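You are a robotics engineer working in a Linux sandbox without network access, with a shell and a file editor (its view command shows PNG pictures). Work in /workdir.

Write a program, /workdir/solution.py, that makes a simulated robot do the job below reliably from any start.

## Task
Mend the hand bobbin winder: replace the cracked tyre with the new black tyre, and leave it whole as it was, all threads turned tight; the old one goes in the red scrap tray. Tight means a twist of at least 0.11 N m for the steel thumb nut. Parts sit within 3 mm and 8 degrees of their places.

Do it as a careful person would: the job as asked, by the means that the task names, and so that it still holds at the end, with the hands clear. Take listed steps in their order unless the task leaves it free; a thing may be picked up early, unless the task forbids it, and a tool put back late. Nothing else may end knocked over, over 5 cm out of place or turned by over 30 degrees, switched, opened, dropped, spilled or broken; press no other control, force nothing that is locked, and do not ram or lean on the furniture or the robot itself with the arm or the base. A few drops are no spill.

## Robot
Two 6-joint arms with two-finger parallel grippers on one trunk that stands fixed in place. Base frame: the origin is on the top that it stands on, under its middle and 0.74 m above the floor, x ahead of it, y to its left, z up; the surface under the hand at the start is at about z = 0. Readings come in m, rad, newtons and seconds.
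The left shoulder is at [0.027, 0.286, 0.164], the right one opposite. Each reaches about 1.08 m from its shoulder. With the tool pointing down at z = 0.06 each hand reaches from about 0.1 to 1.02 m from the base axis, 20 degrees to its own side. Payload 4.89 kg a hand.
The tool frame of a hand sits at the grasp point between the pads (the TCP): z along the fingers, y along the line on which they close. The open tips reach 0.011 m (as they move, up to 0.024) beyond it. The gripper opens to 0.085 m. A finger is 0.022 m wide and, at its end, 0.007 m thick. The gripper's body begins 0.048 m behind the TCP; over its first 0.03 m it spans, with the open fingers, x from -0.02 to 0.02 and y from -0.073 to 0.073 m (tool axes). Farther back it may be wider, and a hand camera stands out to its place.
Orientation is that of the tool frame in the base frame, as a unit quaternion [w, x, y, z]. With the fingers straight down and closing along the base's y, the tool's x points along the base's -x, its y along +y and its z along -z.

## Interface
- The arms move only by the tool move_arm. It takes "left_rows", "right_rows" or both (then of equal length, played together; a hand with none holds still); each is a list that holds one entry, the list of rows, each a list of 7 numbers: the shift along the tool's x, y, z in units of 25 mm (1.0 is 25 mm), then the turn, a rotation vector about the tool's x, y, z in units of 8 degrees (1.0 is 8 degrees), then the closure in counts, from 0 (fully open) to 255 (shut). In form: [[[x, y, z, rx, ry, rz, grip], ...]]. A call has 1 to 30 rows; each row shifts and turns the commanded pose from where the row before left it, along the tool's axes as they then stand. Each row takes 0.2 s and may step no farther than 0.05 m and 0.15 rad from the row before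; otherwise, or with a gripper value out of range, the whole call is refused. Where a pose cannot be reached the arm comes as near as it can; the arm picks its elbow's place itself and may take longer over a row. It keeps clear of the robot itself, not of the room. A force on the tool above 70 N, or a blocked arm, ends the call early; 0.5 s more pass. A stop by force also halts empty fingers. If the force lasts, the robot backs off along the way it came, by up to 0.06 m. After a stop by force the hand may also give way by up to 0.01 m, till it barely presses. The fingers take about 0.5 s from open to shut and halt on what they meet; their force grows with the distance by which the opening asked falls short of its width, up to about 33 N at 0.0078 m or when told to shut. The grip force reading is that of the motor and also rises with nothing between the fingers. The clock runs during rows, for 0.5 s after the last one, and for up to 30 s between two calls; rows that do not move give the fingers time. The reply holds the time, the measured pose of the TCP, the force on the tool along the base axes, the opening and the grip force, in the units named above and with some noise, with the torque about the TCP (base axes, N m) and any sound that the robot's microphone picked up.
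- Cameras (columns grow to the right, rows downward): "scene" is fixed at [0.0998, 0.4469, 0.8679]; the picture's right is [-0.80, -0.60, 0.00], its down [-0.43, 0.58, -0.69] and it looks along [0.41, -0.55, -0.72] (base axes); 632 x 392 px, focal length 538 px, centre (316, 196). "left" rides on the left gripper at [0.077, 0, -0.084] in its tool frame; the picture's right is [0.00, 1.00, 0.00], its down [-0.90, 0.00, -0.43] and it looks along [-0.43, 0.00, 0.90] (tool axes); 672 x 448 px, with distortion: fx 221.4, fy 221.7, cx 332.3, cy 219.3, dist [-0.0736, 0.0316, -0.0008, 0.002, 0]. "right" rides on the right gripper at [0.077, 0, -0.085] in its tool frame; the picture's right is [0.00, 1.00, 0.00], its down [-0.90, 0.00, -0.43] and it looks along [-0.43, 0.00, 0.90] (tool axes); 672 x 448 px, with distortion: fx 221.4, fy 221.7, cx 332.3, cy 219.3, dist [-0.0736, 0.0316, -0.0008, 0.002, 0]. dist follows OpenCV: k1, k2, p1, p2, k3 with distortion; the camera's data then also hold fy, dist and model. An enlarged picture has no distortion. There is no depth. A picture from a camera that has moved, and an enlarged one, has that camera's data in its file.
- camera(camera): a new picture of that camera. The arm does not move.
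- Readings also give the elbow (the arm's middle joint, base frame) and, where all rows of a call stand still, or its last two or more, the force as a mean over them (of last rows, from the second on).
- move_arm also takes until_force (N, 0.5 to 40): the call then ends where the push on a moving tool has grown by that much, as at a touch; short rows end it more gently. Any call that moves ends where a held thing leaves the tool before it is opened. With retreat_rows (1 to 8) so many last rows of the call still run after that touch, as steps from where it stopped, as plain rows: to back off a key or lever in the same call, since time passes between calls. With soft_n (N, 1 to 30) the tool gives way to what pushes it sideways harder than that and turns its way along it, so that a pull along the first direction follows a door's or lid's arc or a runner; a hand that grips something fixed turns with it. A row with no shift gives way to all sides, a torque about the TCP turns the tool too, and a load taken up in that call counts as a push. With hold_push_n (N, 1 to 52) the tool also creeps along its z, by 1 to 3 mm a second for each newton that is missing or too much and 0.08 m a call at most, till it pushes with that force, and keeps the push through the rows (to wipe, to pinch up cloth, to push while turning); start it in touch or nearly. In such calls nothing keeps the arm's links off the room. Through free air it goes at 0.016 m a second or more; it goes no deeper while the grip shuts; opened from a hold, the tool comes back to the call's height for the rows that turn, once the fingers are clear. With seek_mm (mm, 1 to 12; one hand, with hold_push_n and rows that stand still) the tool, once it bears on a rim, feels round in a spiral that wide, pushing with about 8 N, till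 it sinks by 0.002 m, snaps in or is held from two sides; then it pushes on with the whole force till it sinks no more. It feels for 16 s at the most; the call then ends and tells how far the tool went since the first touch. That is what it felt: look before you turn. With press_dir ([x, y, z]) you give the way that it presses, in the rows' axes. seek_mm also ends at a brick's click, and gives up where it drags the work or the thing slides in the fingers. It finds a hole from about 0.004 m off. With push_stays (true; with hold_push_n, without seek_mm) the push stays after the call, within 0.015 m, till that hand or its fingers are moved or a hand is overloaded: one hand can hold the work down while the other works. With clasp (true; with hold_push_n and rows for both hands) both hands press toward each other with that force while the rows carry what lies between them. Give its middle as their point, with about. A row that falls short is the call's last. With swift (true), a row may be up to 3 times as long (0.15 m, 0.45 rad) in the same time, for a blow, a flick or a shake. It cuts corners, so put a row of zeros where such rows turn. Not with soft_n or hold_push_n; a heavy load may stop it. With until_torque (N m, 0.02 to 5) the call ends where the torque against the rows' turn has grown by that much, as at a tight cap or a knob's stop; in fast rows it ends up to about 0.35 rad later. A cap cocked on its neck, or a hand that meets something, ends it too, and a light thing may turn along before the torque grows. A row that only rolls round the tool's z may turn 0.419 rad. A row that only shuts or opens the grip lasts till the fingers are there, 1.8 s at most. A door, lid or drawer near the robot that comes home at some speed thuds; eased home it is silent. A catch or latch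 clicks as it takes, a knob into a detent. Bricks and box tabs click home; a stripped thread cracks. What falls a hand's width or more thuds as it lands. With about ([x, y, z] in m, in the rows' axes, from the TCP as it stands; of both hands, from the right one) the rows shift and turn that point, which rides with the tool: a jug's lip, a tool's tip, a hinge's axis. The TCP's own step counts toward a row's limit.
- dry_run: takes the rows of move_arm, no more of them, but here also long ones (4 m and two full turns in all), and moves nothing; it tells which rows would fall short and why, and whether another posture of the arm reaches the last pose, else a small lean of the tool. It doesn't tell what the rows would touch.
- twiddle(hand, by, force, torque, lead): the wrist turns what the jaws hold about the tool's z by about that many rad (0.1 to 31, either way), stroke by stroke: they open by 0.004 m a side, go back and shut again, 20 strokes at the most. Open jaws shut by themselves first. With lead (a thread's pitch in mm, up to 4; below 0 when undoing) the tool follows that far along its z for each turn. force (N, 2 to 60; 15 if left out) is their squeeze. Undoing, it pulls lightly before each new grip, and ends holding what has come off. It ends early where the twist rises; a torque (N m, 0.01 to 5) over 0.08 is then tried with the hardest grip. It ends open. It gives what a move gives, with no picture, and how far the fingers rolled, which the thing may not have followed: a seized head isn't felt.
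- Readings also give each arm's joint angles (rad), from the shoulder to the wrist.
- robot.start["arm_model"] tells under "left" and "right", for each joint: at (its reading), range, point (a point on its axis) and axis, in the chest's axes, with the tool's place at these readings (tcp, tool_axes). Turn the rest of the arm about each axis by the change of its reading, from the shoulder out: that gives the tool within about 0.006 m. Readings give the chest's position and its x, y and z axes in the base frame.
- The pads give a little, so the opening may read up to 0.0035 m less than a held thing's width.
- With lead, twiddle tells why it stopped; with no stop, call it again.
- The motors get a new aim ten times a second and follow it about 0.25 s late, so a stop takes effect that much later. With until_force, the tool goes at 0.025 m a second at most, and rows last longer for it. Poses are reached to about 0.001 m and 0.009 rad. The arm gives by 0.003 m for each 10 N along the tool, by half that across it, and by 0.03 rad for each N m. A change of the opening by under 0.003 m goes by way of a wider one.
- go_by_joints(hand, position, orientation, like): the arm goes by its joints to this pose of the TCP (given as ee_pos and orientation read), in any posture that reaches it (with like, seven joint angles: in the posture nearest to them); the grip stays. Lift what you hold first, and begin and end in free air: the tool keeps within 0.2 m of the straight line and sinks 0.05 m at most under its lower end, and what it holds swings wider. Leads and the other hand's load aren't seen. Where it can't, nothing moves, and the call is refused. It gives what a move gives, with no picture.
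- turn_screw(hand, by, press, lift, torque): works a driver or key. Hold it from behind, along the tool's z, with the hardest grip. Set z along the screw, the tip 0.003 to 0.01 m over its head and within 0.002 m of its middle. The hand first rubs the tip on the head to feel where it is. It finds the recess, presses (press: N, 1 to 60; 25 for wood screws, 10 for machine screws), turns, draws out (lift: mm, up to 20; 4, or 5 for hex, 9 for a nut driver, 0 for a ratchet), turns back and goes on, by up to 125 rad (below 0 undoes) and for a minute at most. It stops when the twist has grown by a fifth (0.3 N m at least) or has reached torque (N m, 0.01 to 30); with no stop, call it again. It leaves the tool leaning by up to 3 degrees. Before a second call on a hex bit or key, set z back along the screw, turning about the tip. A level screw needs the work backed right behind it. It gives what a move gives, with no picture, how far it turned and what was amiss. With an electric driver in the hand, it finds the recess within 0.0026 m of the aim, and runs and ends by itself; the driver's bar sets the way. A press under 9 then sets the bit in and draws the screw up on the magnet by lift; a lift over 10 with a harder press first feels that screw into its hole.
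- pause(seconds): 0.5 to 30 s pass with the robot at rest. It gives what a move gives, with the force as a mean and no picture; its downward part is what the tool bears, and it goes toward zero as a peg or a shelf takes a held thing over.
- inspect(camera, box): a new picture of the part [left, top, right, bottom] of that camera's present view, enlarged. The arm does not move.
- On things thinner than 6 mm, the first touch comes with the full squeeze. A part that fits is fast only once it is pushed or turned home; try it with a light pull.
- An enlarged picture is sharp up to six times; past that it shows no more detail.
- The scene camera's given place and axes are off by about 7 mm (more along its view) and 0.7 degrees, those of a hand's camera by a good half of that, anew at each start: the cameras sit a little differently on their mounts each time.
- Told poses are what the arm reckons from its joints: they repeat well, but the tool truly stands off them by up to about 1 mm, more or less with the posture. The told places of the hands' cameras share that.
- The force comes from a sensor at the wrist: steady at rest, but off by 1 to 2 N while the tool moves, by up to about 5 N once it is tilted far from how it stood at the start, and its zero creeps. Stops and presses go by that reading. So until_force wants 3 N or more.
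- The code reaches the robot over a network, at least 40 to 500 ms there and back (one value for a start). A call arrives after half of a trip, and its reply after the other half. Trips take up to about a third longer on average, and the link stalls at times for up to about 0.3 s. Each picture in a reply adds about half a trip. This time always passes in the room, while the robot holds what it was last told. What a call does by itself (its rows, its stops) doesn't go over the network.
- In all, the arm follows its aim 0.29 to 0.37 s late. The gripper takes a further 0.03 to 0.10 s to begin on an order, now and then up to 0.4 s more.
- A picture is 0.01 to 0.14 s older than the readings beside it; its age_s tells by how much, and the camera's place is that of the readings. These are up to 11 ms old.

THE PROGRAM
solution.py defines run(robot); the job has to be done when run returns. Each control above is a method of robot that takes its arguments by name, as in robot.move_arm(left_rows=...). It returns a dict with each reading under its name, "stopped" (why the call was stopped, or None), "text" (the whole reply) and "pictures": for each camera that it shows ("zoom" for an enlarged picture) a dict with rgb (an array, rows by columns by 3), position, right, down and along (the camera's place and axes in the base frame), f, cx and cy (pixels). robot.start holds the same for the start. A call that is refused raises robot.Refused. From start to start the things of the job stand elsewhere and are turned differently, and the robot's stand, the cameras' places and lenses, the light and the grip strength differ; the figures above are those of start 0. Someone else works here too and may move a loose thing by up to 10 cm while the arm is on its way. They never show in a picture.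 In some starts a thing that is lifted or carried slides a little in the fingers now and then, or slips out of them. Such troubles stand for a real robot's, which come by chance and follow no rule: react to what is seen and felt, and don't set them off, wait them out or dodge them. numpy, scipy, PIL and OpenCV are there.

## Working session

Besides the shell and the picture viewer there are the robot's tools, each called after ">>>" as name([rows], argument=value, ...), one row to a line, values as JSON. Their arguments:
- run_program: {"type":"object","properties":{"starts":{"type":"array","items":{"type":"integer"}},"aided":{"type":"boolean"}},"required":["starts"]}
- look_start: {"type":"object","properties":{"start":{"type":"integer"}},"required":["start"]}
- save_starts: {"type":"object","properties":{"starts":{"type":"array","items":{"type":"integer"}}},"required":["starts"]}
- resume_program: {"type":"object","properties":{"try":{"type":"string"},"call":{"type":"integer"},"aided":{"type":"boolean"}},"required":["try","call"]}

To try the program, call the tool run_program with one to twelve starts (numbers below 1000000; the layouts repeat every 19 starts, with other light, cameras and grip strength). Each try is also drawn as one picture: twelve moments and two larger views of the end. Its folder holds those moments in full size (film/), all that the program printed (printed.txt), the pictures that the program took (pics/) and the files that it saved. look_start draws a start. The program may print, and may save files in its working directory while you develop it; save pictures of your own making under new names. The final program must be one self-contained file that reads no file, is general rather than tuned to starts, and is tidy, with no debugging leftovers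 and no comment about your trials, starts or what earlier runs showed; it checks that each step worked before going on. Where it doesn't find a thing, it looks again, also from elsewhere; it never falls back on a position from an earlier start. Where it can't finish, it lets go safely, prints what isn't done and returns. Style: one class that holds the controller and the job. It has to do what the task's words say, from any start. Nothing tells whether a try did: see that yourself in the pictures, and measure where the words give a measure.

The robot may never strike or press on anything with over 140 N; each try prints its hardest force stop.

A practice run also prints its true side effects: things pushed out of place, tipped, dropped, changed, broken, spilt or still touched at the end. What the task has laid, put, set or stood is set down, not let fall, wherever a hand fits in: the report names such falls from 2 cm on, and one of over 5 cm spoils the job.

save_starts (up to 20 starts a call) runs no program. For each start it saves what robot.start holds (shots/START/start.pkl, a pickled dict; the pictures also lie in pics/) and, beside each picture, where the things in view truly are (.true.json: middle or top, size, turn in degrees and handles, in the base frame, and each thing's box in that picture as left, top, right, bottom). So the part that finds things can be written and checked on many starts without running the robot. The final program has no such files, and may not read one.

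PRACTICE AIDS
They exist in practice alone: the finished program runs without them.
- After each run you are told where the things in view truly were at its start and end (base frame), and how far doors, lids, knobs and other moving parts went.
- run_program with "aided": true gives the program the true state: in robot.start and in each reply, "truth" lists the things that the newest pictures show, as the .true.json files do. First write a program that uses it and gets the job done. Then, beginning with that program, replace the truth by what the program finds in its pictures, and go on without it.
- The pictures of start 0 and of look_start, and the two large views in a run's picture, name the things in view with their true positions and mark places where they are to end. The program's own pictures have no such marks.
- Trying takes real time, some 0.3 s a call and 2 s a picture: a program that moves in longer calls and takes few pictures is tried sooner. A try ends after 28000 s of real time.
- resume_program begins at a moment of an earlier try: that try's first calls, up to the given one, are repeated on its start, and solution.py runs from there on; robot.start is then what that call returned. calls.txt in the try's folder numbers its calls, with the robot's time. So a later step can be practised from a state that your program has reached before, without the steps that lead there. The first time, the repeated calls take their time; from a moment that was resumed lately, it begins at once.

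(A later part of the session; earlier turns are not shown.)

```bash
cd /workdir && ls && wc -l core.py devtail.py gp.py && sed -n 1,330p core.py
```

```text
core.py
core_v2.py
dat.py
devtail.py
drops.txt
e10.py
exp1.py
exp11.py
exp12.py
exp2.py
exp3.py
exp4.py
exp5.py
exp6.py
exp7.py
exp8.py
exp9.py
gp.py
lib0.py
mkres.py
mont.py
mounts.pkl
odd.py
ov.py
pics
runs
shots
solution.py
start0
t1.py
t10.py
t11.py
t12.pkl
t12.py
t13.py
t14.py
t2.py
t3.py
t4.py
t5.py
t6.py
t7.py
t8.py
t9.py
vis.py
  931 core.py
   42 devtail.py
   79 gp.py
 1052 total
"""Mend the hand bobbin winder: swap its cracked tyre for the new black one.

The right hand does the work and sees with its own camera; the left one waits aside.
All parts are rings, and are found by fitting their round edges to enlarged pictures.
"""
from collections import namedtuple
from types import SimpleNamespace

import cv2
import numpy as np
from scipy.optimize import least_squares
from scipy.spatial.transform import Rotation

MM = 0.001
UP = np.array([0.0, 0.0, 1.0])

# width, height: the part's size.  seat: depth of its top under the tight nut's top.
# hold: how far beyond the TCP its top lies in the fingers.  bore: radius of its hole.
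# tint: log(red / green) and log(blue / green) of its top.
# edges: arcs round its axis as (radius in mm, depth under the top in mm,
# first and last angle in degrees with 0 toward the camera, weight).
Part = namedtuple("Part", "name width height seat hold bore tint mottled edges")
NEUTRAL, TEAL, BRASS = (-0.04, 0.06), (-0.35, 0.06), (0.0, -0.3)
TYRE_EDGES = ((16.0, 0.8, 90, 270, 1.0), (16.0, 9.2, -75, 75, 1.0),
              (8.0, 1.0, -80, 80, 0.4), (9.0, 0.0, 0, 360, 0.3))
NUT = Part("thumb nut", 23.6 * MM, 14 * MM, 0.0, 14 * MM, 2.7 * MM, NEUTRAL, False,
           ((2.73, 0.0, 0, 360, 1.2), (10.9, 0.0, 0, 360, 1.0),
            (11.6, 1.1, -100, 100, 0.4), (11.6, 9.0, -70, 70, 0.3)))
BOBBIN = Part("bobbin", 20.3 * MM, 11.5 * MM, 14.5 * MM, 14.5 * MM, 3.6 * MM, TEAL, False,
              ((10.1, 0.0, 0, 360, 1.0), (3.6, 0.0, 0, 360, 0.6),
               (3.05, 0.5, 0, 360, 0.4), (10.15, 11.5, -75, 75, 0.5)))
FLANGE = Part("flange", 25.5 * MM, 8 * MM, 26 * MM, 17 * MM, 4.1 * MM, BRASS, False,
              ((12.4, 0.0, 0, 360, 1.0), (4.1, 0.0, 0, 360, 0.8),
               (13.0, 0.6, -90, 90, 0.4), (13.0, 7.4, -75, 75, 0.5)))
OLD_TYRE = Part("cracked tyre", 31.5 * MM, 10 * MM, 35 * MM, 15 * MM, 9 * MM, NEUTRAL, True,
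                TYRE_EDGES)
NEW_TYRE = OLD_TYRE._replace(name="new tyre", mottled=False)

# What stays on the winder; these edges' depths count from the tight nut's top.
TIP_EDGES = ((1.5, 3.0, 0, 360, 0.5), (2.5, 4.0, 90, 270, 0.4))
HUB_EDGES = ((6.5, 34.2, -140, 140, 0.5), (7.5, 35.2, -120, 120, 0.5))
PULLEY_EDGES = ((13.0, 45.5, -110, 110, 0.7),)
TIP_DEPTH = 3 * MM
NUT_OVER_BOARD = 70.5 * MM
NUT_RISE = 6 * MM            # from tight to where the nut leaves its thread
PITCH = 0.8                  # mm
TIGHT = 0.2                  # N m; well over the twist asked for, well under what strips
WHEEL_RADIUS = 50 * MM
WHEEL_TO_SPINDLE = 66.3 * MM
BASE_SIZE, WHEEL_OFF_MIDDLE = (0.19, 0.115), 0.03
TRAY_SIZE = (0.11, 0.09)
BOARD_THICKNESS = 9 * MM
BASE_TOP, WHEEL_DISH, TRAY_FLOOR, TRAY_RIM = 19 * MM, 33 * MM, 4 * MM, 22 * MM  # over the board

FINGER_REACH = 23.8 * MM     # of the shut fingers beyond the TCP
UPPER_ARM, FOREARM, WRIST_LINK, HAND_LENGTH = 0.425, 0.392, 0.1, 0.242
WRIST_OFFSET = 0.134         # how far the hand hangs to the left of the arm's plane
ELBOW_ROOM = 0.555           # right of the board's middle; beyond that comes the wall
SHUT = 255
CARRY = 35 * MM              # height of the TCP over the nut when the hand travels
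LEFT_REST = (np.array([0.42, 0.15, 0.85]), -0.4, -1.5)  # keeps its shoulder clear of the board
SURVEY_HEIGHT, SURVEY_LEAN = 0.38, 0.12
SURVEY_PLACES = ((0.33, -0.08), (0.33, 0.1), (0.35, -0.25), (0.45, -0.08))

# Charts are rasters of the table seen from above: rows run along x, columns along y.
CELL = 2 * MM
CHART_CORNER = np.array([0.0, -0.8])
CHART_SHAPE = (400, 800)

SEEN = 0.22                  # least edge support of a thing that is really there
TRIES = 5


def unit(vector):
    return vector / np.linalg.norm(vector)


def heading(angle):
    return np.array([np.cos(angle), np.sin(angle), 0.0])


def wrap(angle, near=0.0):
    return near + (angle - near + np.pi) % (2 * np.pi) - np.pi


def at_height(point, z):
    return np.array([point[0], point[1], z])


def square(reach, step):
    """Level offsets that fill a square."""
    line = np.arange(-round(reach / step), round(reach / step) + 1) * step
    x, y = np.meshgrid(line, line)
    return np.stack([x.ravel(), y.ravel(), np.zeros(x.size)], -1)


def hand_axes(yaw, lean=0.0):
    """The tool's axes: fingers down, its camera looking along the yaw, its tips leant back."""
    return Rotation.from_euler("ZY", [yaw, lean]).as_matrix() @ np.diag([-1.0, 1.0, -1.0])


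def lowered(edges, depth):
    return tuple((r, d + depth / MM, *rest) for r, d, *rest in edges)


def project(view, points):
    ray = (points - view.eye) @ view.axes
    depth = np.maximum(ray[..., 2], MM)
    x, y = ray[..., 0] / depth, ray[..., 1] / depth
    if view.dist is not None:
        k1, k2, p1, p2, k3 = view.dist
        r2 = x * x + y * y
        gain = 1 + r2 * (k1 + r2 * (k2 + r2 * k3))
        x, y = (x * gain + 2 * p1 * x * y + p2 * (r2 + 2 * x * x),
                y * gain + p1 * (r2 + 2 * y * y) + 2 * p2 * x * y)
    return np.stack([view.fx * x + view.cx, view.fy * y + view.cy], -1)


def pixels_per_metre(view, point):
    return view.fx / ((point - view.eye) @ view.axes[:, 2])


def sample(view, image, points):
    """The image's values at a two-dimensional array of points in the room."""
    return cv2.remap(image, project(view, points).astype(np.float32), None, cv2.INTER_LINEAR)


def edge_tensor(view, blur):
    """Direction of the picture's colour edges, scaled so that faint ones count too."""
    sigma = round(max(blur, 0.8), 1)
    if sigma not in view.tensors:
        smooth = cv2.GaussianBlur(view.colour, (0, 0), sigma)
        gx = cv2.Sobel(smooth, -1, 1, 0, scale=sigma / 8)
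        gy = cv2.Sobel(smooth, -1, 0, 1, scale=sigma / 8)
        tensor = np.dstack([(gx * gx).mean(2), (gx * gy).mean(2), (gy * gy).mean(2)])
        disc = cv2.getStructuringElement(cv2.MORPH_ELLIPSE, (2 * int(2 * sigma) + 1,) * 2)
        peak = cv2.dilate(np.sqrt(tensor[..., 0] + tensor[..., 2]), disc)
        peak = cv2.GaussianBlur(peak, (0, 0), sigma)
        view.tensors[sigma] = tensor / ((peak + 0.03) ** 2)[..., None]
    return view.tensors[sigma]


def outline(edges, axis, to_eye):
    """Points along the edges (from the middle of the top), their tangents and weights."""
    front = unit(to_eye - axis * (to_eye @ axis))
    side = np.cross(axis, front)
    points, tangents, weights = [], [], []
    for radius, depth, first, last, weight in edges:
        count = int((last - first) / 7.5)
        angle = np.radians(first + (np.arange(count) + 0.5) * (last - first) / count)[:, None]
        points.append((radius * (np.cos(angle) * front + np.sin(angle) * side) - depth * axis) * MM)
        tangents.append(np.cos(angle) * side - np.sin(angle) * front)
        weights.append(np.full(count, weight / count))
    weights = np.concatenate(weights)
    return np.vstack(points), np.vstack(tangents), weights / weights.sum()


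def support(view, edges, tops, blur=0.2 * MM, axis=UP):
    """How well the picture bears out these edges (1 at best) for each of some nearby places."""
    tops = np.atleast_2d(tops)
    middle = tops.mean(0)
    points, tangents, weights = outline(edges, axis, view.eye - middle)
    run = project(view, middle + points + tangents * 0.1 * MM) - project(view, middle + points)
    u, v = (run / np.linalg.norm(run, axis=1)[:, None]).T
    tensor = sample(view, edge_tensor(view, blur * pixels_per_metre(view, middle)),
                    tops[:, None] + points)
    across = tensor[..., 0] * v * v - 2 * tensor[..., 1] * u * v + tensor[..., 2] * u * u
    along = tensor[..., 0] + tensor[..., 2] - across
    return (np.sqrt(np.maximum(across, 0)) - np.sqrt(np.maximum(along, 0))) @ weights


def fit(view, edges, guess, reach, depth=0.0, axis=UP):
    """The place near the guess (so far sideways, so far along the view) that fits best."""
    top = guess
    stages = ((reach, 0.6 * MM, depth, 4 * MM, 0.45 * MM),
              (0.9 * MM, 0.15 * MM, min(depth, 4 * MM), MM, 0.2 * MM),
              (0.16 * MM, 0.04 * MM, 0.0, MM, 0.2 * MM))
    for span, step, depth_span, depth_step, blur in stages:
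        ray, found = unit(top - view.eye), []
        count = round(depth_span / depth_step)
        for shift in np.arange(-count, count + 1) * depth_step:
            tops = top + shift * ray + square(span, step)
            scores = support(view, edges, tops, blur, axis)
            found.append((scores.max(), tops[scores.argmax()]))
        score, top = max(found, key=lambda pair: pair[0])
    return top, score


def chart(view, z):
    """The picture's colours laid out on a level plane."""
    cells = np.stack(np.indices(CHART_SHAPE), -1) * CELL + CHART_CORNER
    return sample(view, view.colour, np.dstack([cells, np.full(CHART_SHAPE, z)]))


def cell_of(points):
    cells = np.rint((np.asarray(points)[..., :2] - CHART_CORNER) / CELL).astype(int)
    cells = np.clip(cells, 0, np.array(CHART_SHAPE) - 1)
    return cells[..., 0], cells[..., 1]


def paint_disc(raster, middle, radius, value):
    row, column = cell_of(middle)
    cv2.circle(raster, (int(column), int(row)), round(radius / CELL), float(value), -1)


def paint_box(raster, middle, angle, size, value):
    along, across = heading(angle) * size[0] / 2, heading(angle + np.pi / 2) * size[1] / 2
    corners = [middle + along + across, middle + along - across,
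               middle - along - across, middle - along + across]
    cv2.fillConvexPoly(raster, np.int32(cell_of(corners)[::-1]).T.copy(), float(value))


def boxes(mask):
    """The boxes round a chart's patches, with the share of each that its hull fills."""
    for contour in cv2.findContours(np.uint8(mask), cv2.RETR_EXTERNAL, cv2.CHAIN_APPROX_SIMPLE)[0]:
        hull = cv2.convexHull(contour)
        corners = cv2.boxPoints(cv2.minAreaRect(hull))[:, ::-1] * CELL + CHART_CORNER
        short, long = sorted((corners[1] - corners[0], corners[2] - corners[1]), key=np.linalg.norm)
        size = np.linalg.norm([long, short], axis=1)
        if size[1] > 0.04:
            yield SimpleNamespace(middle=at_height(corners.mean(0), 0.0), size=size,
                                  angle=np.arctan2(long[1], long[0]),
                                  fill=cv2.contourArea(hull) * CELL ** 2 / size.prod())


class WinderRepair:
    """Controller and job. A step that cannot be done raises RuntimeError."""

    def __init__(self, robot):
        self.robot = robot
        self.reading = robot.start
        self.closure = {"left": 0, "right": 0}
        self.held = None
        self.grip = None             # the held part's top in the tool's frame

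        picture, (tcp, axes) = robot.start["pictures"]["right"], self.pose()
        self.lens = picture
        self.lens_place = axes.T @ (np.array(picture["position"]) - tcp)
        self.lens_axes = axes.T @ np.array([picture["right"], picture["down"], picture["along"]]).T
        self.mount = np.zeros(6)     # the camera's true shift and turn from where it is told to be
        self.shoulder = (np.array(robot.start["chest position"])
                         + robot.start["arm_model"]["right"]["point"][0])
        self.white = None            # colour of the plain table, which carries the light's cast

        self.spindle = None          # where the tight nut's top belongs
        self.facing = None           # direction from the spindle to the wheel
        self.board = self.tray = self.overview = None
        self.stack = [OLD_TYRE, FLANGE, BOBBIN, NUT]
        self.places = {}             # where the top of each loose part was last seen

    # ---- The arms

    def pose(self, hand="right"):
        w, x, y, z = self.reading[hand + "_orientation"]
        return np.array(self.reading[hand + "_ee_pos"]), Rotation.from_quat([x, y, z, w]).as_matrix()

    @property
    def tcp(self):
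        return self.pose()[0]

    def bearing(self, hand="right"):
        """Yaw and lean of the hand; the yaw is counted within the wrist's travel."""
        axes = self.pose(hand)[1]
        yaw = wrap(np.arctan2(-axes[0, 1], axes[1, 1]), self.reading[hand + "_joint angles"][0])
        return yaw, np.arctan2(-axes[:, 2] @ heading(yaw), -axes[2, 2])

    def rows(self, position, yaw=None, lean=None, step=0.03, hand="right"):
        """Rows for a straight way to a pose."""
        start, axes = self.pose(hand)
        before = np.array(self.bearing(hand))
        after = np.array([before[0] if yaw is None else yaw, before[1] if lean is None else lean])
        count = int(max(np.linalg.norm(position - start) / step,
                        np.linalg.norm(after - before) / 0.14)) + 1
        rows = []
        for share in np.arange(1, count + 1) / count:
            aim = hand_axes(*(before + share * (after - before)))
            shift = axes.T @ (position - start) / count
            turn = Rotation.from_matrix(axes.T @ aim).as_rotvec(degrees=True)
            rows.append([*(shift / 0.025).tolist(), *(turn / 8).tolist(), self.closure[hand]])
            axes = aim
        return rows

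    def play(self, rows, hand="right", **options):
        """Play rows; True if nothing stopped them."""
        for first in range(0, len(rows), 30):
            self.reading = self.robot.move_arm(**{hand + "_rows": [rows[first:first + 30]]}, **options)
            if self.reading["stopped"]:
                return False
        return True

    def move(self, position, yaw=None, lean=None, step=0.03, hand="right"):
        """Go straight through free air; True if the hand got there."""
        rows = self.rows(position, yaw, lean, step, hand)
        done = self.play(rows + [[0] * 6 + [self.closure[hand]]], hand)
        return done and np.linalg.norm(self.pose(hand)[0] - position) < 4 * MM

    def travel(self, position, yaw, lean=0.0):
        """Go to a pose at a height that clears the winder."""
        height = max(position[2], self.spindle[2] + CARRY)
        if self.tcp[2] < self.spindle[2] + CARRY - 3 * MM:
            if not self.move(at_height(self.tcp, self.spindle[2] + CARRY)):
                return False
        return self.move(at_height(position, height), yaw, lean)

    def settle(self, position):
        """Come down to a place in two moves, the second of which mends the first one's error."""
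        return self.move(position + 4 * MM * UP) and self.move(position)

    def feel(self, z, step=2 * MM, force=4):
        """Go straight up or down to a height, but only as far as a touch; True if it got there."""
        return self.play(self.rows(at_height(self.tcp, z), step=step), until_force=force)

    def set_fingers(self, closure):
        if closure != self.closure["right"]:
            self.closure["right"] = closure
            self.play([[0] * 6 + [closure]])

    def open_to(self, gap):
        self.set_fingers(int(np.clip(253 - gap / MM * 2.95, 0, SHUT)))
        self.held = None

    def holds(self, part):
        """Whether the shut fingers stand as wide as the part."""
        gap = self.reading["right_finger_gap"]
        there = self.closure["right"] == SHUT and -3.5 * MM < gap - part.width < 2 * MM
        self.held = part if there else None
        return there

    def wrist_middle(self, point):
        """The yaw at the middle of the wrist's travel when the hand is over a point."""
```

```bash
cd /workdir && sed -n 330,660p core.py
```

```text
        """The yaw at the middle of the wrist's travel when the hand is over a point."""
        way = (point - self.shoulder)[:2]
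        return np.arctan2(way[1], way[0]) - np.arcsin(min(WRIST_OFFSET / np.linalg.norm(way), 1.0))

    def work_yaw(self):
        """The yaw that keeps both fingers beside the wheel, the camera away from it if it can."""
        middle = self.wrist_middle(self.spindle)
        yaw = wrap(self.facing, middle)
        return yaw if abs(yaw - middle) < 2.6 else wrap(self.facing + np.pi, middle)

    def elbow_has_room(self, position, yaw, lean):
        """Whether the elbow stays off the wall with the hand at this pose and raised above it."""
        fingers = hand_axes(yaw, lean)[:, 2]
        for z in (position[2], self.spindle[2] + CARRY):
            wrist = at_height(position, z) - HAND_LENGTH * fingers
            turn = self.wrist_middle(wrist)
            link = WRIST_LINK * unit(np.cross(fingers, heading(turn + np.pi / 2)))
            out, up = np.array([heading(turn), UP]) @ (wrist - link - self.shoulder)
            span = np.hypot(out, up)
            bend = (UPPER_ARM ** 2 + span ** 2 - FOREARM ** 2) / (2 * UPPER_ARM * span)
            rise = np.arctan2(up, out) + np.arccos(np.clip(bend, -1, 1))
            y = self.shoulder[1] + UPPER_ARM * np.cos(rise) * np.sin(turn)
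            if y < self.board.middle[1] - ELBOW_ROOM:
                return False
        return True

    def in_reach(self, position, yaw, lean):
        if not self.elbow_has_room(position, yaw, lean):
            return False
        rows = self.rows(position, yaw, lean, step=1.0)
        text = self.robot.dry_run(right_rows=[rows[:30]])["text"]
        return "fall short" not in text

    # ---- The camera

    def aim(self, view):
        """Put a view's camera where it truly is."""
        view.eye = view.told_eye + view.told_axes @ self.mount[:3]
        view.axes = view.told_axes @ Rotation.from_rotvec(self.mount[3:]).as_matrix()
        return view

    def view_of(self, picture):
        return self.aim(SimpleNamespace(
            colour=np.log(picture["rgb"].astype(np.float32) + 12), tensors={},
            told_eye=np.array(picture["position"]),
            told_axes=np.array([picture["right"], picture["down"], picture["along"]]).T,
            fx=picture["f"], fy=picture.get("fy", picture["f"]), cx=picture["cx"], cy=picture["cy"],
            dist=picture.get("dist")))

    def look(self):
        return self.view_of(self.robot.camera(camera="right")["pictures"]["right"])

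    def zoom(self, point, reach):
        """An enlarged view that shows so much round a point."""
        tcp, axes = self.pose()
        view = self.view_of(self.lens)
        view.told_eye, view.told_axes = tcp + axes @ self.lens_place, axes @ self.lens_axes
        self.aim(view)
        size = np.array(view.colour.shape[1::-1])
        half = np.clip(reach * pixels_per_metre(view, point), 38, size[1] / 2) * size / size[1]
        middle = np.clip(project(view, point), half, size - half)
        box = [int(v) for v in np.concatenate([middle - half, middle + half])]
        return self.view_of(self.robot.inspect(camera="right", box=box)["pictures"]["zoom"])

    def looks_like(self, part, view, top):
        """Whether the ring at this place has the part's colour and pattern."""
        angles = np.linspace(0, 2 * np.pi, 72, endpoint=False)
        radii = np.linspace(part.bore + MM, part.width / 2 - 2 * MM, 5)
        points = top + radii[:, None, None] * np.array([heading(a) for a in angles])
        blur = max(0.3 * MM * pixels_per_metre(view, top), 0.5)
        colour = sample(view, cv2.GaussianBlur(view.colour, (0, 0), blur), points) - self.white
        tint = np.median((colour - colour[..., 1:2])[..., ::2], (0, 1))
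        light = colour.mean(2)
        mottle = np.mean(np.abs(light - np.roll(light, 2, 1)))
        self.note("colour", part.name, tint, mottle, np.median(light))
        nearest = min((NEUTRAL, TEAL, BRASS), key=lambda known: np.linalg.norm(tint - known))
        return nearest == part.tint and (part.edges != TYRE_EDGES or (mottle > 0.1) == part.mottled)

    def note(self, *things):
        pass

    # ---- The table

    @property
    def board_z(self):
        return self.spindle[2] - NUT_OVER_BOARD

    @property
    def wheel(self):
        return self.spindle + WHEEL_TO_SPINDLE * heading(self.facing)

    def relief(self):
        """A chart of the heights that a part could lie on."""
        heights = np.full(CHART_SHAPE, self.board_z - BOARD_THICKNESS, np.float32)
        paint_box(heights, self.board.middle, self.board.angle, self.board.size, self.board_z)
        for inset, level in ((0.0, TRAY_RIM), (8 * MM, TRAY_FLOOR)):
            paint_box(heights, self.tray.middle, self.tray.angle, np.array(TRAY_SIZE) - inset,
                      self.board_z + level)
        paint_box(heights, self.wheel - WHEEL_OFF_MIDDLE * heading(self.facing), self.facing,
                  BASE_SIZE, self.board_z + BASE_TOP)
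        paint_disc(heights, self.wheel, WHEEL_RADIUS, self.board_z + WHEEL_DISH)
        return heights

    def room(self, floor, part):
        """A chart of the distance to the nearest thing, but for the part, over a floor's height."""
        free = np.uint8(self.relief() < floor + 3 * MM)
        paint_disc(free, self.spindle, 16 * MM, 0)
        paint_disc(free, self.wheel, 14 * MM, 0)
        for other, top in self.places.items():
            if other != part:
                paint_disc(free, top, other.width / 2, 0)
        return cv2.distanceTransform(free, cv2.DIST_L2, 5) * CELL

    def beyond_board(self, points):
        """How far points lie outside the board (negative within it)."""
        sides = np.array([heading(self.board.angle), heading(self.board.angle + np.pi / 2)])
        return (np.abs((points - self.board.middle) @ sides.T) - self.board.size / 2).max(-1)

    def red_things(self, view, z):
        colour = chart(view, z) - self.white
        red, blue = colour[..., 0] - colour[..., 1], colour[..., 2] - colour[..., 1]
        for least in (0.18, 0.3, 0.12, 0.5):
            mask = np.uint8((red > least) & (np.abs(blue) < 0.2))
            yield from boxes(cv2.morphologyEx(mask, cv2.MORPH_CLOSE, np.ones((3, 3), np.uint8)))

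    def spot_tray(self, view):
        for thing in self.red_things(view, self.board_z + TRAY_RIM):
            if thing.fill > 0.92 and np.abs(thing.size - TRAY_SIZE - 0.005).max() < 0.015:
                self.tray = thing
                return True
        return False

    def spot_winder(self, view):
        """Find the red wheel, then the spindle beside it."""
        nut_z = BOARD_THICKNESS + NUT_OVER_BOARD if self.spindle is None else self.spindle[2]
        for thing in self.red_things(view, nut_z - NUT_OVER_BOARD + WHEEL_DISH):
            if thing.fill > 0.87 or np.abs(thing.size - 2 * WHEEL_RADIUS).max() > 0.012:
                continue
            close = self.zoom(at_height(thing.middle, nut_z), 0.095)
            ways = [heading(angle) for angle in np.radians(np.arange(0, 360, 12))]
            top, score = max((fit(close, self.stack_edges(self.stack),
                                  at_height(thing.middle + WHEEL_TO_SPINDLE * way, nut_z), 9 * MM)
                              for way in ways), key=lambda pair: pair[1])
            self.note("winder", thing.middle, top, score)
            if score > 0.8 * SEEN:
                way = thing.middle - top
                self.spindle, self.facing = top, np.arctan2(way[1], way[0])
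                return True
        return False

    def spot_board(self, view):
        """The board is the patch that has the colour found round the winder."""
        colour = cv2.GaussianBlur(chart(view, self.board_z), (0, 0), 1)
        hue = colour - colour.mean(2, keepdims=True)
        ring = self.wheel + 0.135 * np.array([heading(a) for a in np.arange(0, 2 * np.pi, 0.05)])
        alike = np.linalg.norm(hue - np.median(hue[cell_of(ring)], 0), axis=2) < 0.025
        alike = cv2.morphologyEx(np.uint8(alike), cv2.MORPH_OPEN, np.ones((7, 7), np.uint8))
        self.board = max(boxes(alike), key=lambda box: box.size.prod(), default=None)
        return self.board is not None

    def clear_the_way(self):
        """Raise both hands, and take the left one out of the right one's way."""
        for hand in ("left", "right"):
            start = self.pose(hand)[0]
            self.move(at_height(start, max(SURVEY_HEIGHT, start[2])), hand=hand)
        if not self.move(*LEFT_REST, hand="left"):
            raise RuntimeError("the left hand did not get aside")

    def survey(self):
        """Find the winder, the board and the tray from high up."""
        self.move(at_height(self.tcp, max(self.tcp[2], 0.12)))
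        for place in SURVEY_PLACES:
            self.move(at_height(place, SURVEY_HEIGHT), 0.0, SURVEY_LEAN)
            self.overview = view = self.look()
            self.white = np.median(view.colour, (0, 1))
            if self.spot_winder(view) and self.spot_board(view) and self.spot_tray(view):
                return
        raise RuntimeError("the winder, its board and the tray were not all found")

    def solve_mount(self, views, pixels, height_known):
        """Fit the camera's mount and the nut's place to sightings; gives the worst miss."""
        height = self.spindle[2]

        def misses(values):
            self.mount, nut = values[:6], values[6:]
            seen = [(project(self.aim(view), nut) - pixel) / pixels_per_metre(view, nut)
                    for view, pixel in zip(views, pixels)]
            return np.concatenate([np.ravel(seen) / (0.1 * MM), self.mount[:3] / (4 * MM),
                                   self.mount[3:] / 0.007,
                                   [(nut[2] - height) / ((0.01 if height_known else 2) * MM)]])

        best = least_squares(misses, np.concatenate([self.mount, self.spindle]), x_scale=MM).x
        self.spindle = best[6:]
        return np.abs(misses(best)[:2 * len(views)]).max() * 0.1 * MM

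    def calibrate(self):
        """See the nut from several sides and touch it, to learn how the camera truly sits."""
        middle, work = self.wrist_middle(self.spindle), self.work_yaw()
        for attempt in range(3):
            self.mount = np.zeros(6)
            self.open_to(0.06)
            views, pixels = [], []
            turn = 1.9 + 0.2 * attempt
            for yaw, height in ((work, 0.1), (middle + turn, 0.04), (middle - turn, 0.04), (work, 0.04)):
                self.move(self.spindle + height * UP, yaw, 0.0)
                view = self.zoom(self.spindle, 0.04)
                top, score = fit(view, NUT.edges, self.spindle, 0.022, 0.016)
                self.note("sighting", top, score)
                if score > SEEN:
                    views.append(view)
                    pixels.append(project(view, top))
                    self.solve_mount(views, pixels, False)
            if len(views) < 4:
                continue
            self.set_fingers(SHUT)
            self.move(self.spindle + (FINGER_REACH + 8 * MM) * UP)
            touched = not self.feel(self.spindle[2] + FINGER_REACH - 8 * MM, MM, 3.5)
            self.spindle[2] = self.tcp[2] - FINGER_REACH if touched else self.spindle[2]
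            self.move(self.spindle + CARRY * UP)
            self.solve_mount(views, pixels, True)
            pixels = [project(view, fit(view, NUT.edges, self.spindle, 2 * MM)[0]) for view in views]
            miss = self.solve_mount(views, pixels, True)
            self.note("mount", self.mount / MM, self.spindle, miss / MM, touched)
            if touched and miss < 0.6 * MM:
                self.aim(self.overview)
                self.spot_board(self.overview)
                self.spot_tray(self.overview)
                return
        raise RuntimeError("the hand's camera could not be lined up on the nut")

    # ---- Finding parts

    def stack_edges(self, stack, rise=0.0):
        """The edges that show of the spindle with these parts on it, the topmost raised so far."""
        edges = () if NUT in stack else TIP_EDGES
        if len(stack) < 2:
            edges += HUB_EDGES if stack else HUB_EDGES + PULLEY_EDGES
        for part in stack[:-1]:
            edges += lowered([(r, d, -75, 75, 0.3) for r, d, first, _, _ in part.edges
                              if r > 10 and first < 0], part.seat)
        return edges + (lowered(stack[-1].edges, stack[-1].seat - rise) if stack else ())

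    def see_spindle(self, view, stack, reach=8 * MM):
        """Find the spindle anew; gives how far the topmost part stands over its seat, or None."""
        rises = np.arange(0, NUT_RISE + MM, MM) if NUT in stack else (0.0,)
        found = [(*fit(view, self.stack_edges(stack, rise), self.spindle, reach), rise) for rise in rises]
        top, score, rise = max(found, key=lambda item: item[1])
        own = 1.0
        if stack:
            own = support(view, stack[-1].edges, top - (stack[-1].seat - rise) * UP)[0]
        tip = support(view, TIP_EDGES, top)[0]
        self.note("spindle", [p.name for p in stack], top, score, own, tip, rise / MM)
        if min(score, own) < SEEN:
            return None
        self.spindle = top
        return rise

    def check_spindle(self, part):
        """Look whether the part is on the spindle; gives how far the topmost one is raised."""
        others = [other for other in self.stack if other != part]
        for attempt in range(4):
            if attempt == 2:
                self.survey()
            self.open_to(part.width + 0.012)
            self.travel(self.spindle + (CARRY + attempt % 2 * 0.04) * UP, self.work_yaw())
            view = self.zoom(self.spindle - 0.02 * UP, 0.04)
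            for stack in (others + [part], others):
                rise = self.see_spindle(view, stack, 0.015)
                if rise is not None:
                    self.stack = stack
                    return rise
        raise RuntimeError("what is on the spindle could not be made out")

    def sightings(self, part, view, middle, reach):
        """The likeliest places of a loose part within a wide view, the best first."""
        relief, found = self.relief(), []
        for tile in middle + square(reach, 0.04):
            tops = tile + square(0.02, MM)
            tops[:, 2] = relief[cell_of(tops)] + part.height
            pixel = project(view, tops.mean(0))
            if np.all(pixel > -40) and np.all(pixel < np.array(view.colour.shape[1::-1]) + 40):
                scores = support(view, part.edges, tops, 0.7 * MM)
                found.append((scores.max(), tops[scores.argmax()]))
        found.sort(key=lambda pair: -pair[0])
        self.note("sightings", part.name, [(round(s, 2), t.round(3)) for s, t in found[:3]])
        return [(score, top) for score, top in found[:6] if score > 0.6 * SEEN
                and np.linalg.norm((top - self.spindle)[:2]) > 0.02]

    def scan(self, part):
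        """Search the whole board from high up; yields the places worth a close look."""
        along = heading(self.board.angle)
        for shift in (0.0, 0.12, -0.12):
            stand = self.board.middle + shift * along
            stand[0] = max(stand[0] + 0.05, SURVEY_PLACES[0][0])
            self.open_to(0.085)
            self.travel(at_height(stand, SURVEY_HEIGHT - 0.04), 0.0, SURVEY_LEAN)
            self.spot_tray(self.look())
            found = []
            for tile in (-0.25, 0.0, 0.25):
                middle = at_height(self.board.middle + tile * along, self.board_z)
                found += self.sightings(part, self.zoom(middle, 0.17), middle, 0.16)
            found.sort(key=lambda pair: -pair[0])
            tried = [top for other, top in self.places.items() if other.edges != part.edges]
            for _, top in found[:5]:
                if all(np.linalg.norm(top - other) > 0.015 for other in tried):
                    tried.append(top)
                    yield top

    def grasp_bearing(self, part, top):
        """The yaw and lean in reach that leave the hand most room at a place, or None."""
        room = self.room(top[2] - part.height, part)
        middle, options = self.wrist_middle(top), []
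        for yaw in middle + np.radians(np.arange(-150, 151, 10)):
            ahead, side = heading(yaw), heading(yaw + np.pi / 2)
            spans = np.array([7, 14, 25, -7, -14, -25])[:, None] * MM
            fingers = top + (spans + np.sign(spans) * part.width / 2) * side
            crowding = np.maximum(0.02 - room[cell_of(fingers)], 0).sum()
            bulk = top + np.array([0.075 * side, -0.075 * side, -0.11 * ahead])
            overhang = np.maximum(self.beyond_board(bulk), 0).max()
            cost = crowding + 0.3 * overhang + 0.002 * abs(yaw - self.work_yaw())
            options += [(cost + 0.05 * abs(lean), yaw, lean) for lean in (0.0, 0.26, -0.26, 0.5, -0.5)]
        for lean_limit in (0.0, 0.3, 0.6):
            ranked = [o for o in sorted(options) if lean_limit - 0.3 < abs(o[2]) <= lean_limit]
            for _, yaw, lean in ranked[:2] + ranked[2:40:4]:
                if self.in_reach(self.grasp_point(part, top, yaw, lean), yaw, lean):
                    return yaw, lean
        return None

    def grasp_point(self, part, top, yaw, lean):
        """Where the TCP stands when the fingers hold a part by its sides."""
        tips = top - (FINGER_REACH - part.hold - 11 * MM * abs(np.sin(lean))) * UP
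```

```bash
cd /workdir && sed -n 660,1000p core.py
```

```text
        tips = top - (FINGER_REACH - part.hold - 11 * MM * abs(np.sin(lean))) * UP
        return tips - FINGER_REACH * hand_axes(yaw, lean)[:, 2]

    def see_part(self, part, guess, reach=0.03):
        """Look at a loose part from where the hand is; True if it lies flat near the guess."""
        view, relief = self.zoom(guess, reach + 0.02), self.relief()
        levels = np.unique(relief[cell_of(guess + square(reach, 5 * MM))])
        found = []
        for level in levels:
            top, score = fit(view, part.edges, at_height(guess, level + part.height), reach)
            if np.abs(relief[cell_of(top + square(4 * MM, 4 * MM))] - level).min() < MM:
                found.append((score, top))
        score, top = max(found, key=lambda pair: pair[0], default=(0.0, guess))
        self.note("part", part.name, top, score)
        if score > SEEN and self.looks_like(part, view, top):
            self.places[part] = top
            return True
        return False

    def hover_over(self, part, guess):
        """Go over a place, ready to grasp; True if the part is seen there."""
        for _ in range(3):
            bearing = self.grasp_bearing(part, guess)
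            if bearing is None:
                return False
            self.open_to(part.width + 0.014)
            self.travel(self.grasp_point(part, guess, *bearing), *bearing)
            if not self.see_part(part, guess):
                return False
            if np.linalg.norm(self.places[part] - guess) < 0.01:
                return True
            guess = self.places[part]
        return False

    def find(self, part):
        """Bring the hand over a loose part, searching for it if it is not where it was."""
        if part in self.places and self.hover_over(part, self.places.pop(part)):
            return
        for guess in self.scan(part):
            if self.hover_over(part, guess):
                return
        raise RuntimeError(f"the {part.name} was not found lying flat within reach")

    # ---- Handling parts

    def reach_round(self, part, top, yaw, lean=0.0):
        """Go down round a part with open fingers; True if nothing was in the way."""
        point = self.grasp_point(part, top, yaw, lean)
        there = (self.settle(point + (FINGER_REACH - part.hold + 5 * MM) * UP)
                 and self.feel(point[2], 4 * MM))
        tcp, axes = self.pose()
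        self.grip = axes.T @ (top - tcp) * (1, 0, 1)
        return there

    def pick_up(self, part):
        """Find a loose part and lift it; True if it is in the fingers."""
        self.find(part)
        if not self.reach_round(part, self.places[part], *self.bearing()):
            return False
        self.set_fingers(SHUT)
        if not self.holds(part):
            return False
        del self.places[part]
        self.move(self.tcp + 0.02 * UP, step=7 * MM)
        return self.holds(part)

    def free_spot(self, part):
        """A place on the board near the spindle with room all round."""
        spots = at_height(self.spindle, self.board_z) + square(0.2, 0.01)
        room = np.minimum(self.room(self.board_z, part)[cell_of(spots)], -self.beyond_board(spots) - 0.02)
        near = spots - self.spindle + 0.1 * heading(self.facing)
        cost = np.linalg.norm(near[:, :2], axis=1) + 10 * np.maximum(0.05 - room, 0)
        for spot in spots[np.argsort(cost)[:200:5]]:
            if self.in_reach(spot + 0.02 * UP, self.work_yaw(), 0.0):
                return spot
        raise RuntimeError("no free place on the board is within reach")

    def set_down(self, part, spot):
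        """Stand the held part on a place and let go; True if it is seen lying there."""
        top = spot + part.height * UP
        yaw, lean = self.bearing()
        if abs(lean) < 0.1:
            yaw, lean = (self.grasp_bearing(part, top) or (yaw, lean))[0], 0.0
        point = self.grasp_point(part, top, yaw, lean)
        if not (self.travel(point, yaw, lean) and self.holds(part) and self.move(point + 0.012 * UP)):
            return False
        self.feel(point[2] - 0.012, force=3.5)
        self.note("set down", part.name, (self.tcp - point) / MM)
        if self.holds(part) and self.tcp[2] > point[2] + 0.01:
            return False
        self.open_to(part.width + 0.012)
        self.move(at_height(self.tcp, point[2] + 0.04))
        return self.see_part(part, top, 0.012)

    def twiddle(self, **options):
        """Turn the nut between the fingers until the wrist has a reason to stop; gives that."""
        self.closure["right"] = None
        for _ in range(6):
            self.reading = self.robot.twiddle(hand="right", force=30, **options)
            reason = self.reading["stopped"] or ""
            if reason:
                break
        if "still held" in reason:
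            self.set_fingers(SHUT)
        else:
            self.open_to(NUT.width + 0.012)
        return reason

    def take_off(self, part, rise):
        """Lift the topmost part off the spindle; True if it is in the fingers."""
        if not self.reach_round(part, self.spindle - (part.seat - rise) * UP, self.work_yaw()):
            return False
        if part == NUT:
            self.twiddle(by=-31, lead=-PITCH)
        else:
            self.set_fingers(SHUT)
        if self.holds(part) and self.feel(self.spindle[2] + CARRY, 5 * MM, 10) and self.holds(part):
            self.stack.remove(part)
            return True
        return False

    def fetch(self, part):
        """Get a part into the fingers, from the spindle or from where it lies."""
        if self.holds(part) and part not in self.stack:
            return True
        if part not in self.places:
            rise = self.check_spindle(part)
            if part in self.stack:
                return self.take_off(part, rise)
        return self.pick_up(part)

    def lay_aside(self, part):
        for _ in range(TRIES):
            if self.fetch(part) and self.set_down(part, self.free_spot(part)):
                return
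        raise RuntimeError(f"the {part.name} could not be laid aside")

    def in_tray(self, part):
        """Whether the part was last seen on the tray's floor."""
        sides = np.array([heading(self.tray.angle), heading(self.tray.angle + np.pi / 2)])
        offset = np.abs(sides @ (self.places[part] - self.tray.middle))
        return np.all(offset < (np.array(TRAY_SIZE) - part.width) / 2)

    def find_tray(self):
        """Look at the tray from close by, and survey the table if it is not where it was."""
        self.travel(at_height(self.tray.middle + 0.055 * heading(0.0), self.spindle[2] + CARRY), 0.0)
        if not self.spot_tray(self.look()):
            self.survey()
        self.note("tray", self.tray)

    def scrap(self, part):
        for _ in range(TRIES):
            if self.fetch(part):
                self.find_tray()
                spot = at_height(self.tray.middle, self.board_z + TRAY_FLOOR)
                if self.holds(part) and self.set_down(part, spot) and self.in_tray(part):
                    return
        raise RuntimeError(f"the {part.name} could not be laid in the tray")

    def see_in_hand(self, part, view):
        """The held part's offset from the TCP, or None if it has slid or tipped in the fingers."""
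        tcp, axes = self.pose()
        expected = tcp + axes @ self.grip
        found = []
        for tilt in np.radians((0, -5, 5, -10, 10, -17, 17)):
            axis = -axes @ [np.sin(tilt), 0.0, np.cos(tilt)]
            found.append((*fit(view, part.edges, expected, 4 * MM, axis=axis), tilt))
        top, score, tilt = max(found, key=lambda item: item[1] - 0.2 * abs(item[2]))
        level = found[0][0]
        self.note("in hand", part.name, self.grip / MM, axes.T @ (level - expected) / MM, np.degrees(tilt), np.array([f[1] for f in found]))
        if score < 0.7 * SEEN or abs(tilt) > 0.1 or np.linalg.norm(level - expected) > 2 * MM:
            return None
        return level - tcp

    def thread_on(self, part):
        """Lower the held part over the spindle; True if it went down to where it belongs."""
        yaw = self.work_yaw()
        if abs(self.bearing()[1]) > 0.1:
            return False
        if not self.travel(self.spindle + (CARRY + 8 * MM) * UP + 0.015 * heading(yaw), yaw):
            return False
        view = self.zoom(self.spindle, 0.042)
        offset = self.see_in_hand(part, view)
        if self.see_spindle(view, self.stack) is None or offset is None:
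            return False
        aim = self.spindle - offset
        if part == NEW_TYRE:
            aim -= 0.3 * MM * heading(self.facing)
        seated = aim[2] - part.seat + (NUT_RISE - MM if part == NUT else 0.0)
        if not self.settle(aim + (part.height - TIP_DEPTH + 2.5 * MM) * UP):
            return False
        # A firm push lets the chamfers centre the part; where it bears on a rim, it feels round.
        for _ in range(3):
            self.feel(seated + 1.5 * MM, 1.5 * MM, 10)
            self.note("pushed", part.name, (self.tcp - at_height(aim, seated)) / MM)
            if self.tcp[2] < seated + 2.5 * MM or not self.holds(part):
                break
            self.play([[0] * 6 + [SHUT]] * 5, hold_push_n=8, seek_mm=2.5)
            if self.tcp[2] < seated + 2.5 * MM or not self.holds(part):
                break
        else:
            return False
        self.feel(seated - 2 * MM, MM, 3.5)
        self.note("threaded", part.name, (self.tcp - at_height(aim, seated)) / MM)
        return True

    def put_on(self, part):
        for _ in range(TRIES):
            if not self.fetch(part):
                continue
            if not self.thread_on(part):
                self.lay_down_held()
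            self.check_spindle(part)
            if part in self.stack:
                return
        raise RuntimeError(f"the {part.name} could not be put on the spindle")

    def lay_down_held(self):
        """If a part is still in the fingers, stand it on the board."""
        for _ in range(TRIES):
            if self.held is None or not self.holds(self.held):
                return
            self.set_down(self.held, self.free_spot(self.held))
        raise RuntimeError("what the hand holds could not be set down")

    def tighten(self):
        """Turn the nut down until the twist has risen and it is seen to sit on the bobbin."""
        twisted = False
        for _ in range(TRIES):
            rise = self.check_spindle(NUT)
            if NUT not in self.stack:
                self.put_on(NUT)
            elif twisted and rise < 1.5 * MM:
                return
            elif self.reach_round(NUT, self.spindle + rise * UP, self.work_yaw()):
                twisted = "torque asked for" in self.twiddle(by=31, lead=PITCH, torque=TIGHT)
        raise RuntimeError("the nut did not come tight")

    # ---- The job

    def withdraw(self):
        """Set down what is held and take the hand up and clear."""
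        self.lay_down_held()
        if self.tcp[2] < 0.25:
            self.move(at_height(self.tcp, 0.25))

    def run(self):
        steps = [("take the left hand aside", self.clear_the_way),
                 ("find the winder and the tray", self.survey),
                 ("line up the camera", self.calibrate),
                 ("find the new tyre", lambda: self.find(NEW_TYRE)),
                 ("take off the nut", lambda: self.lay_aside(NUT)),
                 ("take off the bobbin", lambda: self.lay_aside(BOBBIN)),
                 ("take off the flange", lambda: self.lay_aside(FLANGE)),
                 ("lay the cracked tyre in the tray", lambda: self.scrap(OLD_TYRE)),
                 ("put on the new tyre", lambda: self.put_on(NEW_TYRE)),
                 ("put back the flange", lambda: self.put_on(FLANGE)),
                 ("put back the bobbin", lambda: self.put_on(BOBBIN)),
                 ("put back the nut", lambda: self.put_on(NUT)),
                 ("tighten the nut", self.tighten)]
        try:
            while steps:
                steps[0][1]()
                steps.pop(0)
            print("The winder is mended.")
        except (RuntimeError, self.robot.Refused) as trouble:
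            print(f"Stopped: {trouble}. Not done: {', '.join(name for name, _ in steps)}.")
        self.withdraw()


def run(robot):
    WinderRepair(robot).run()
```

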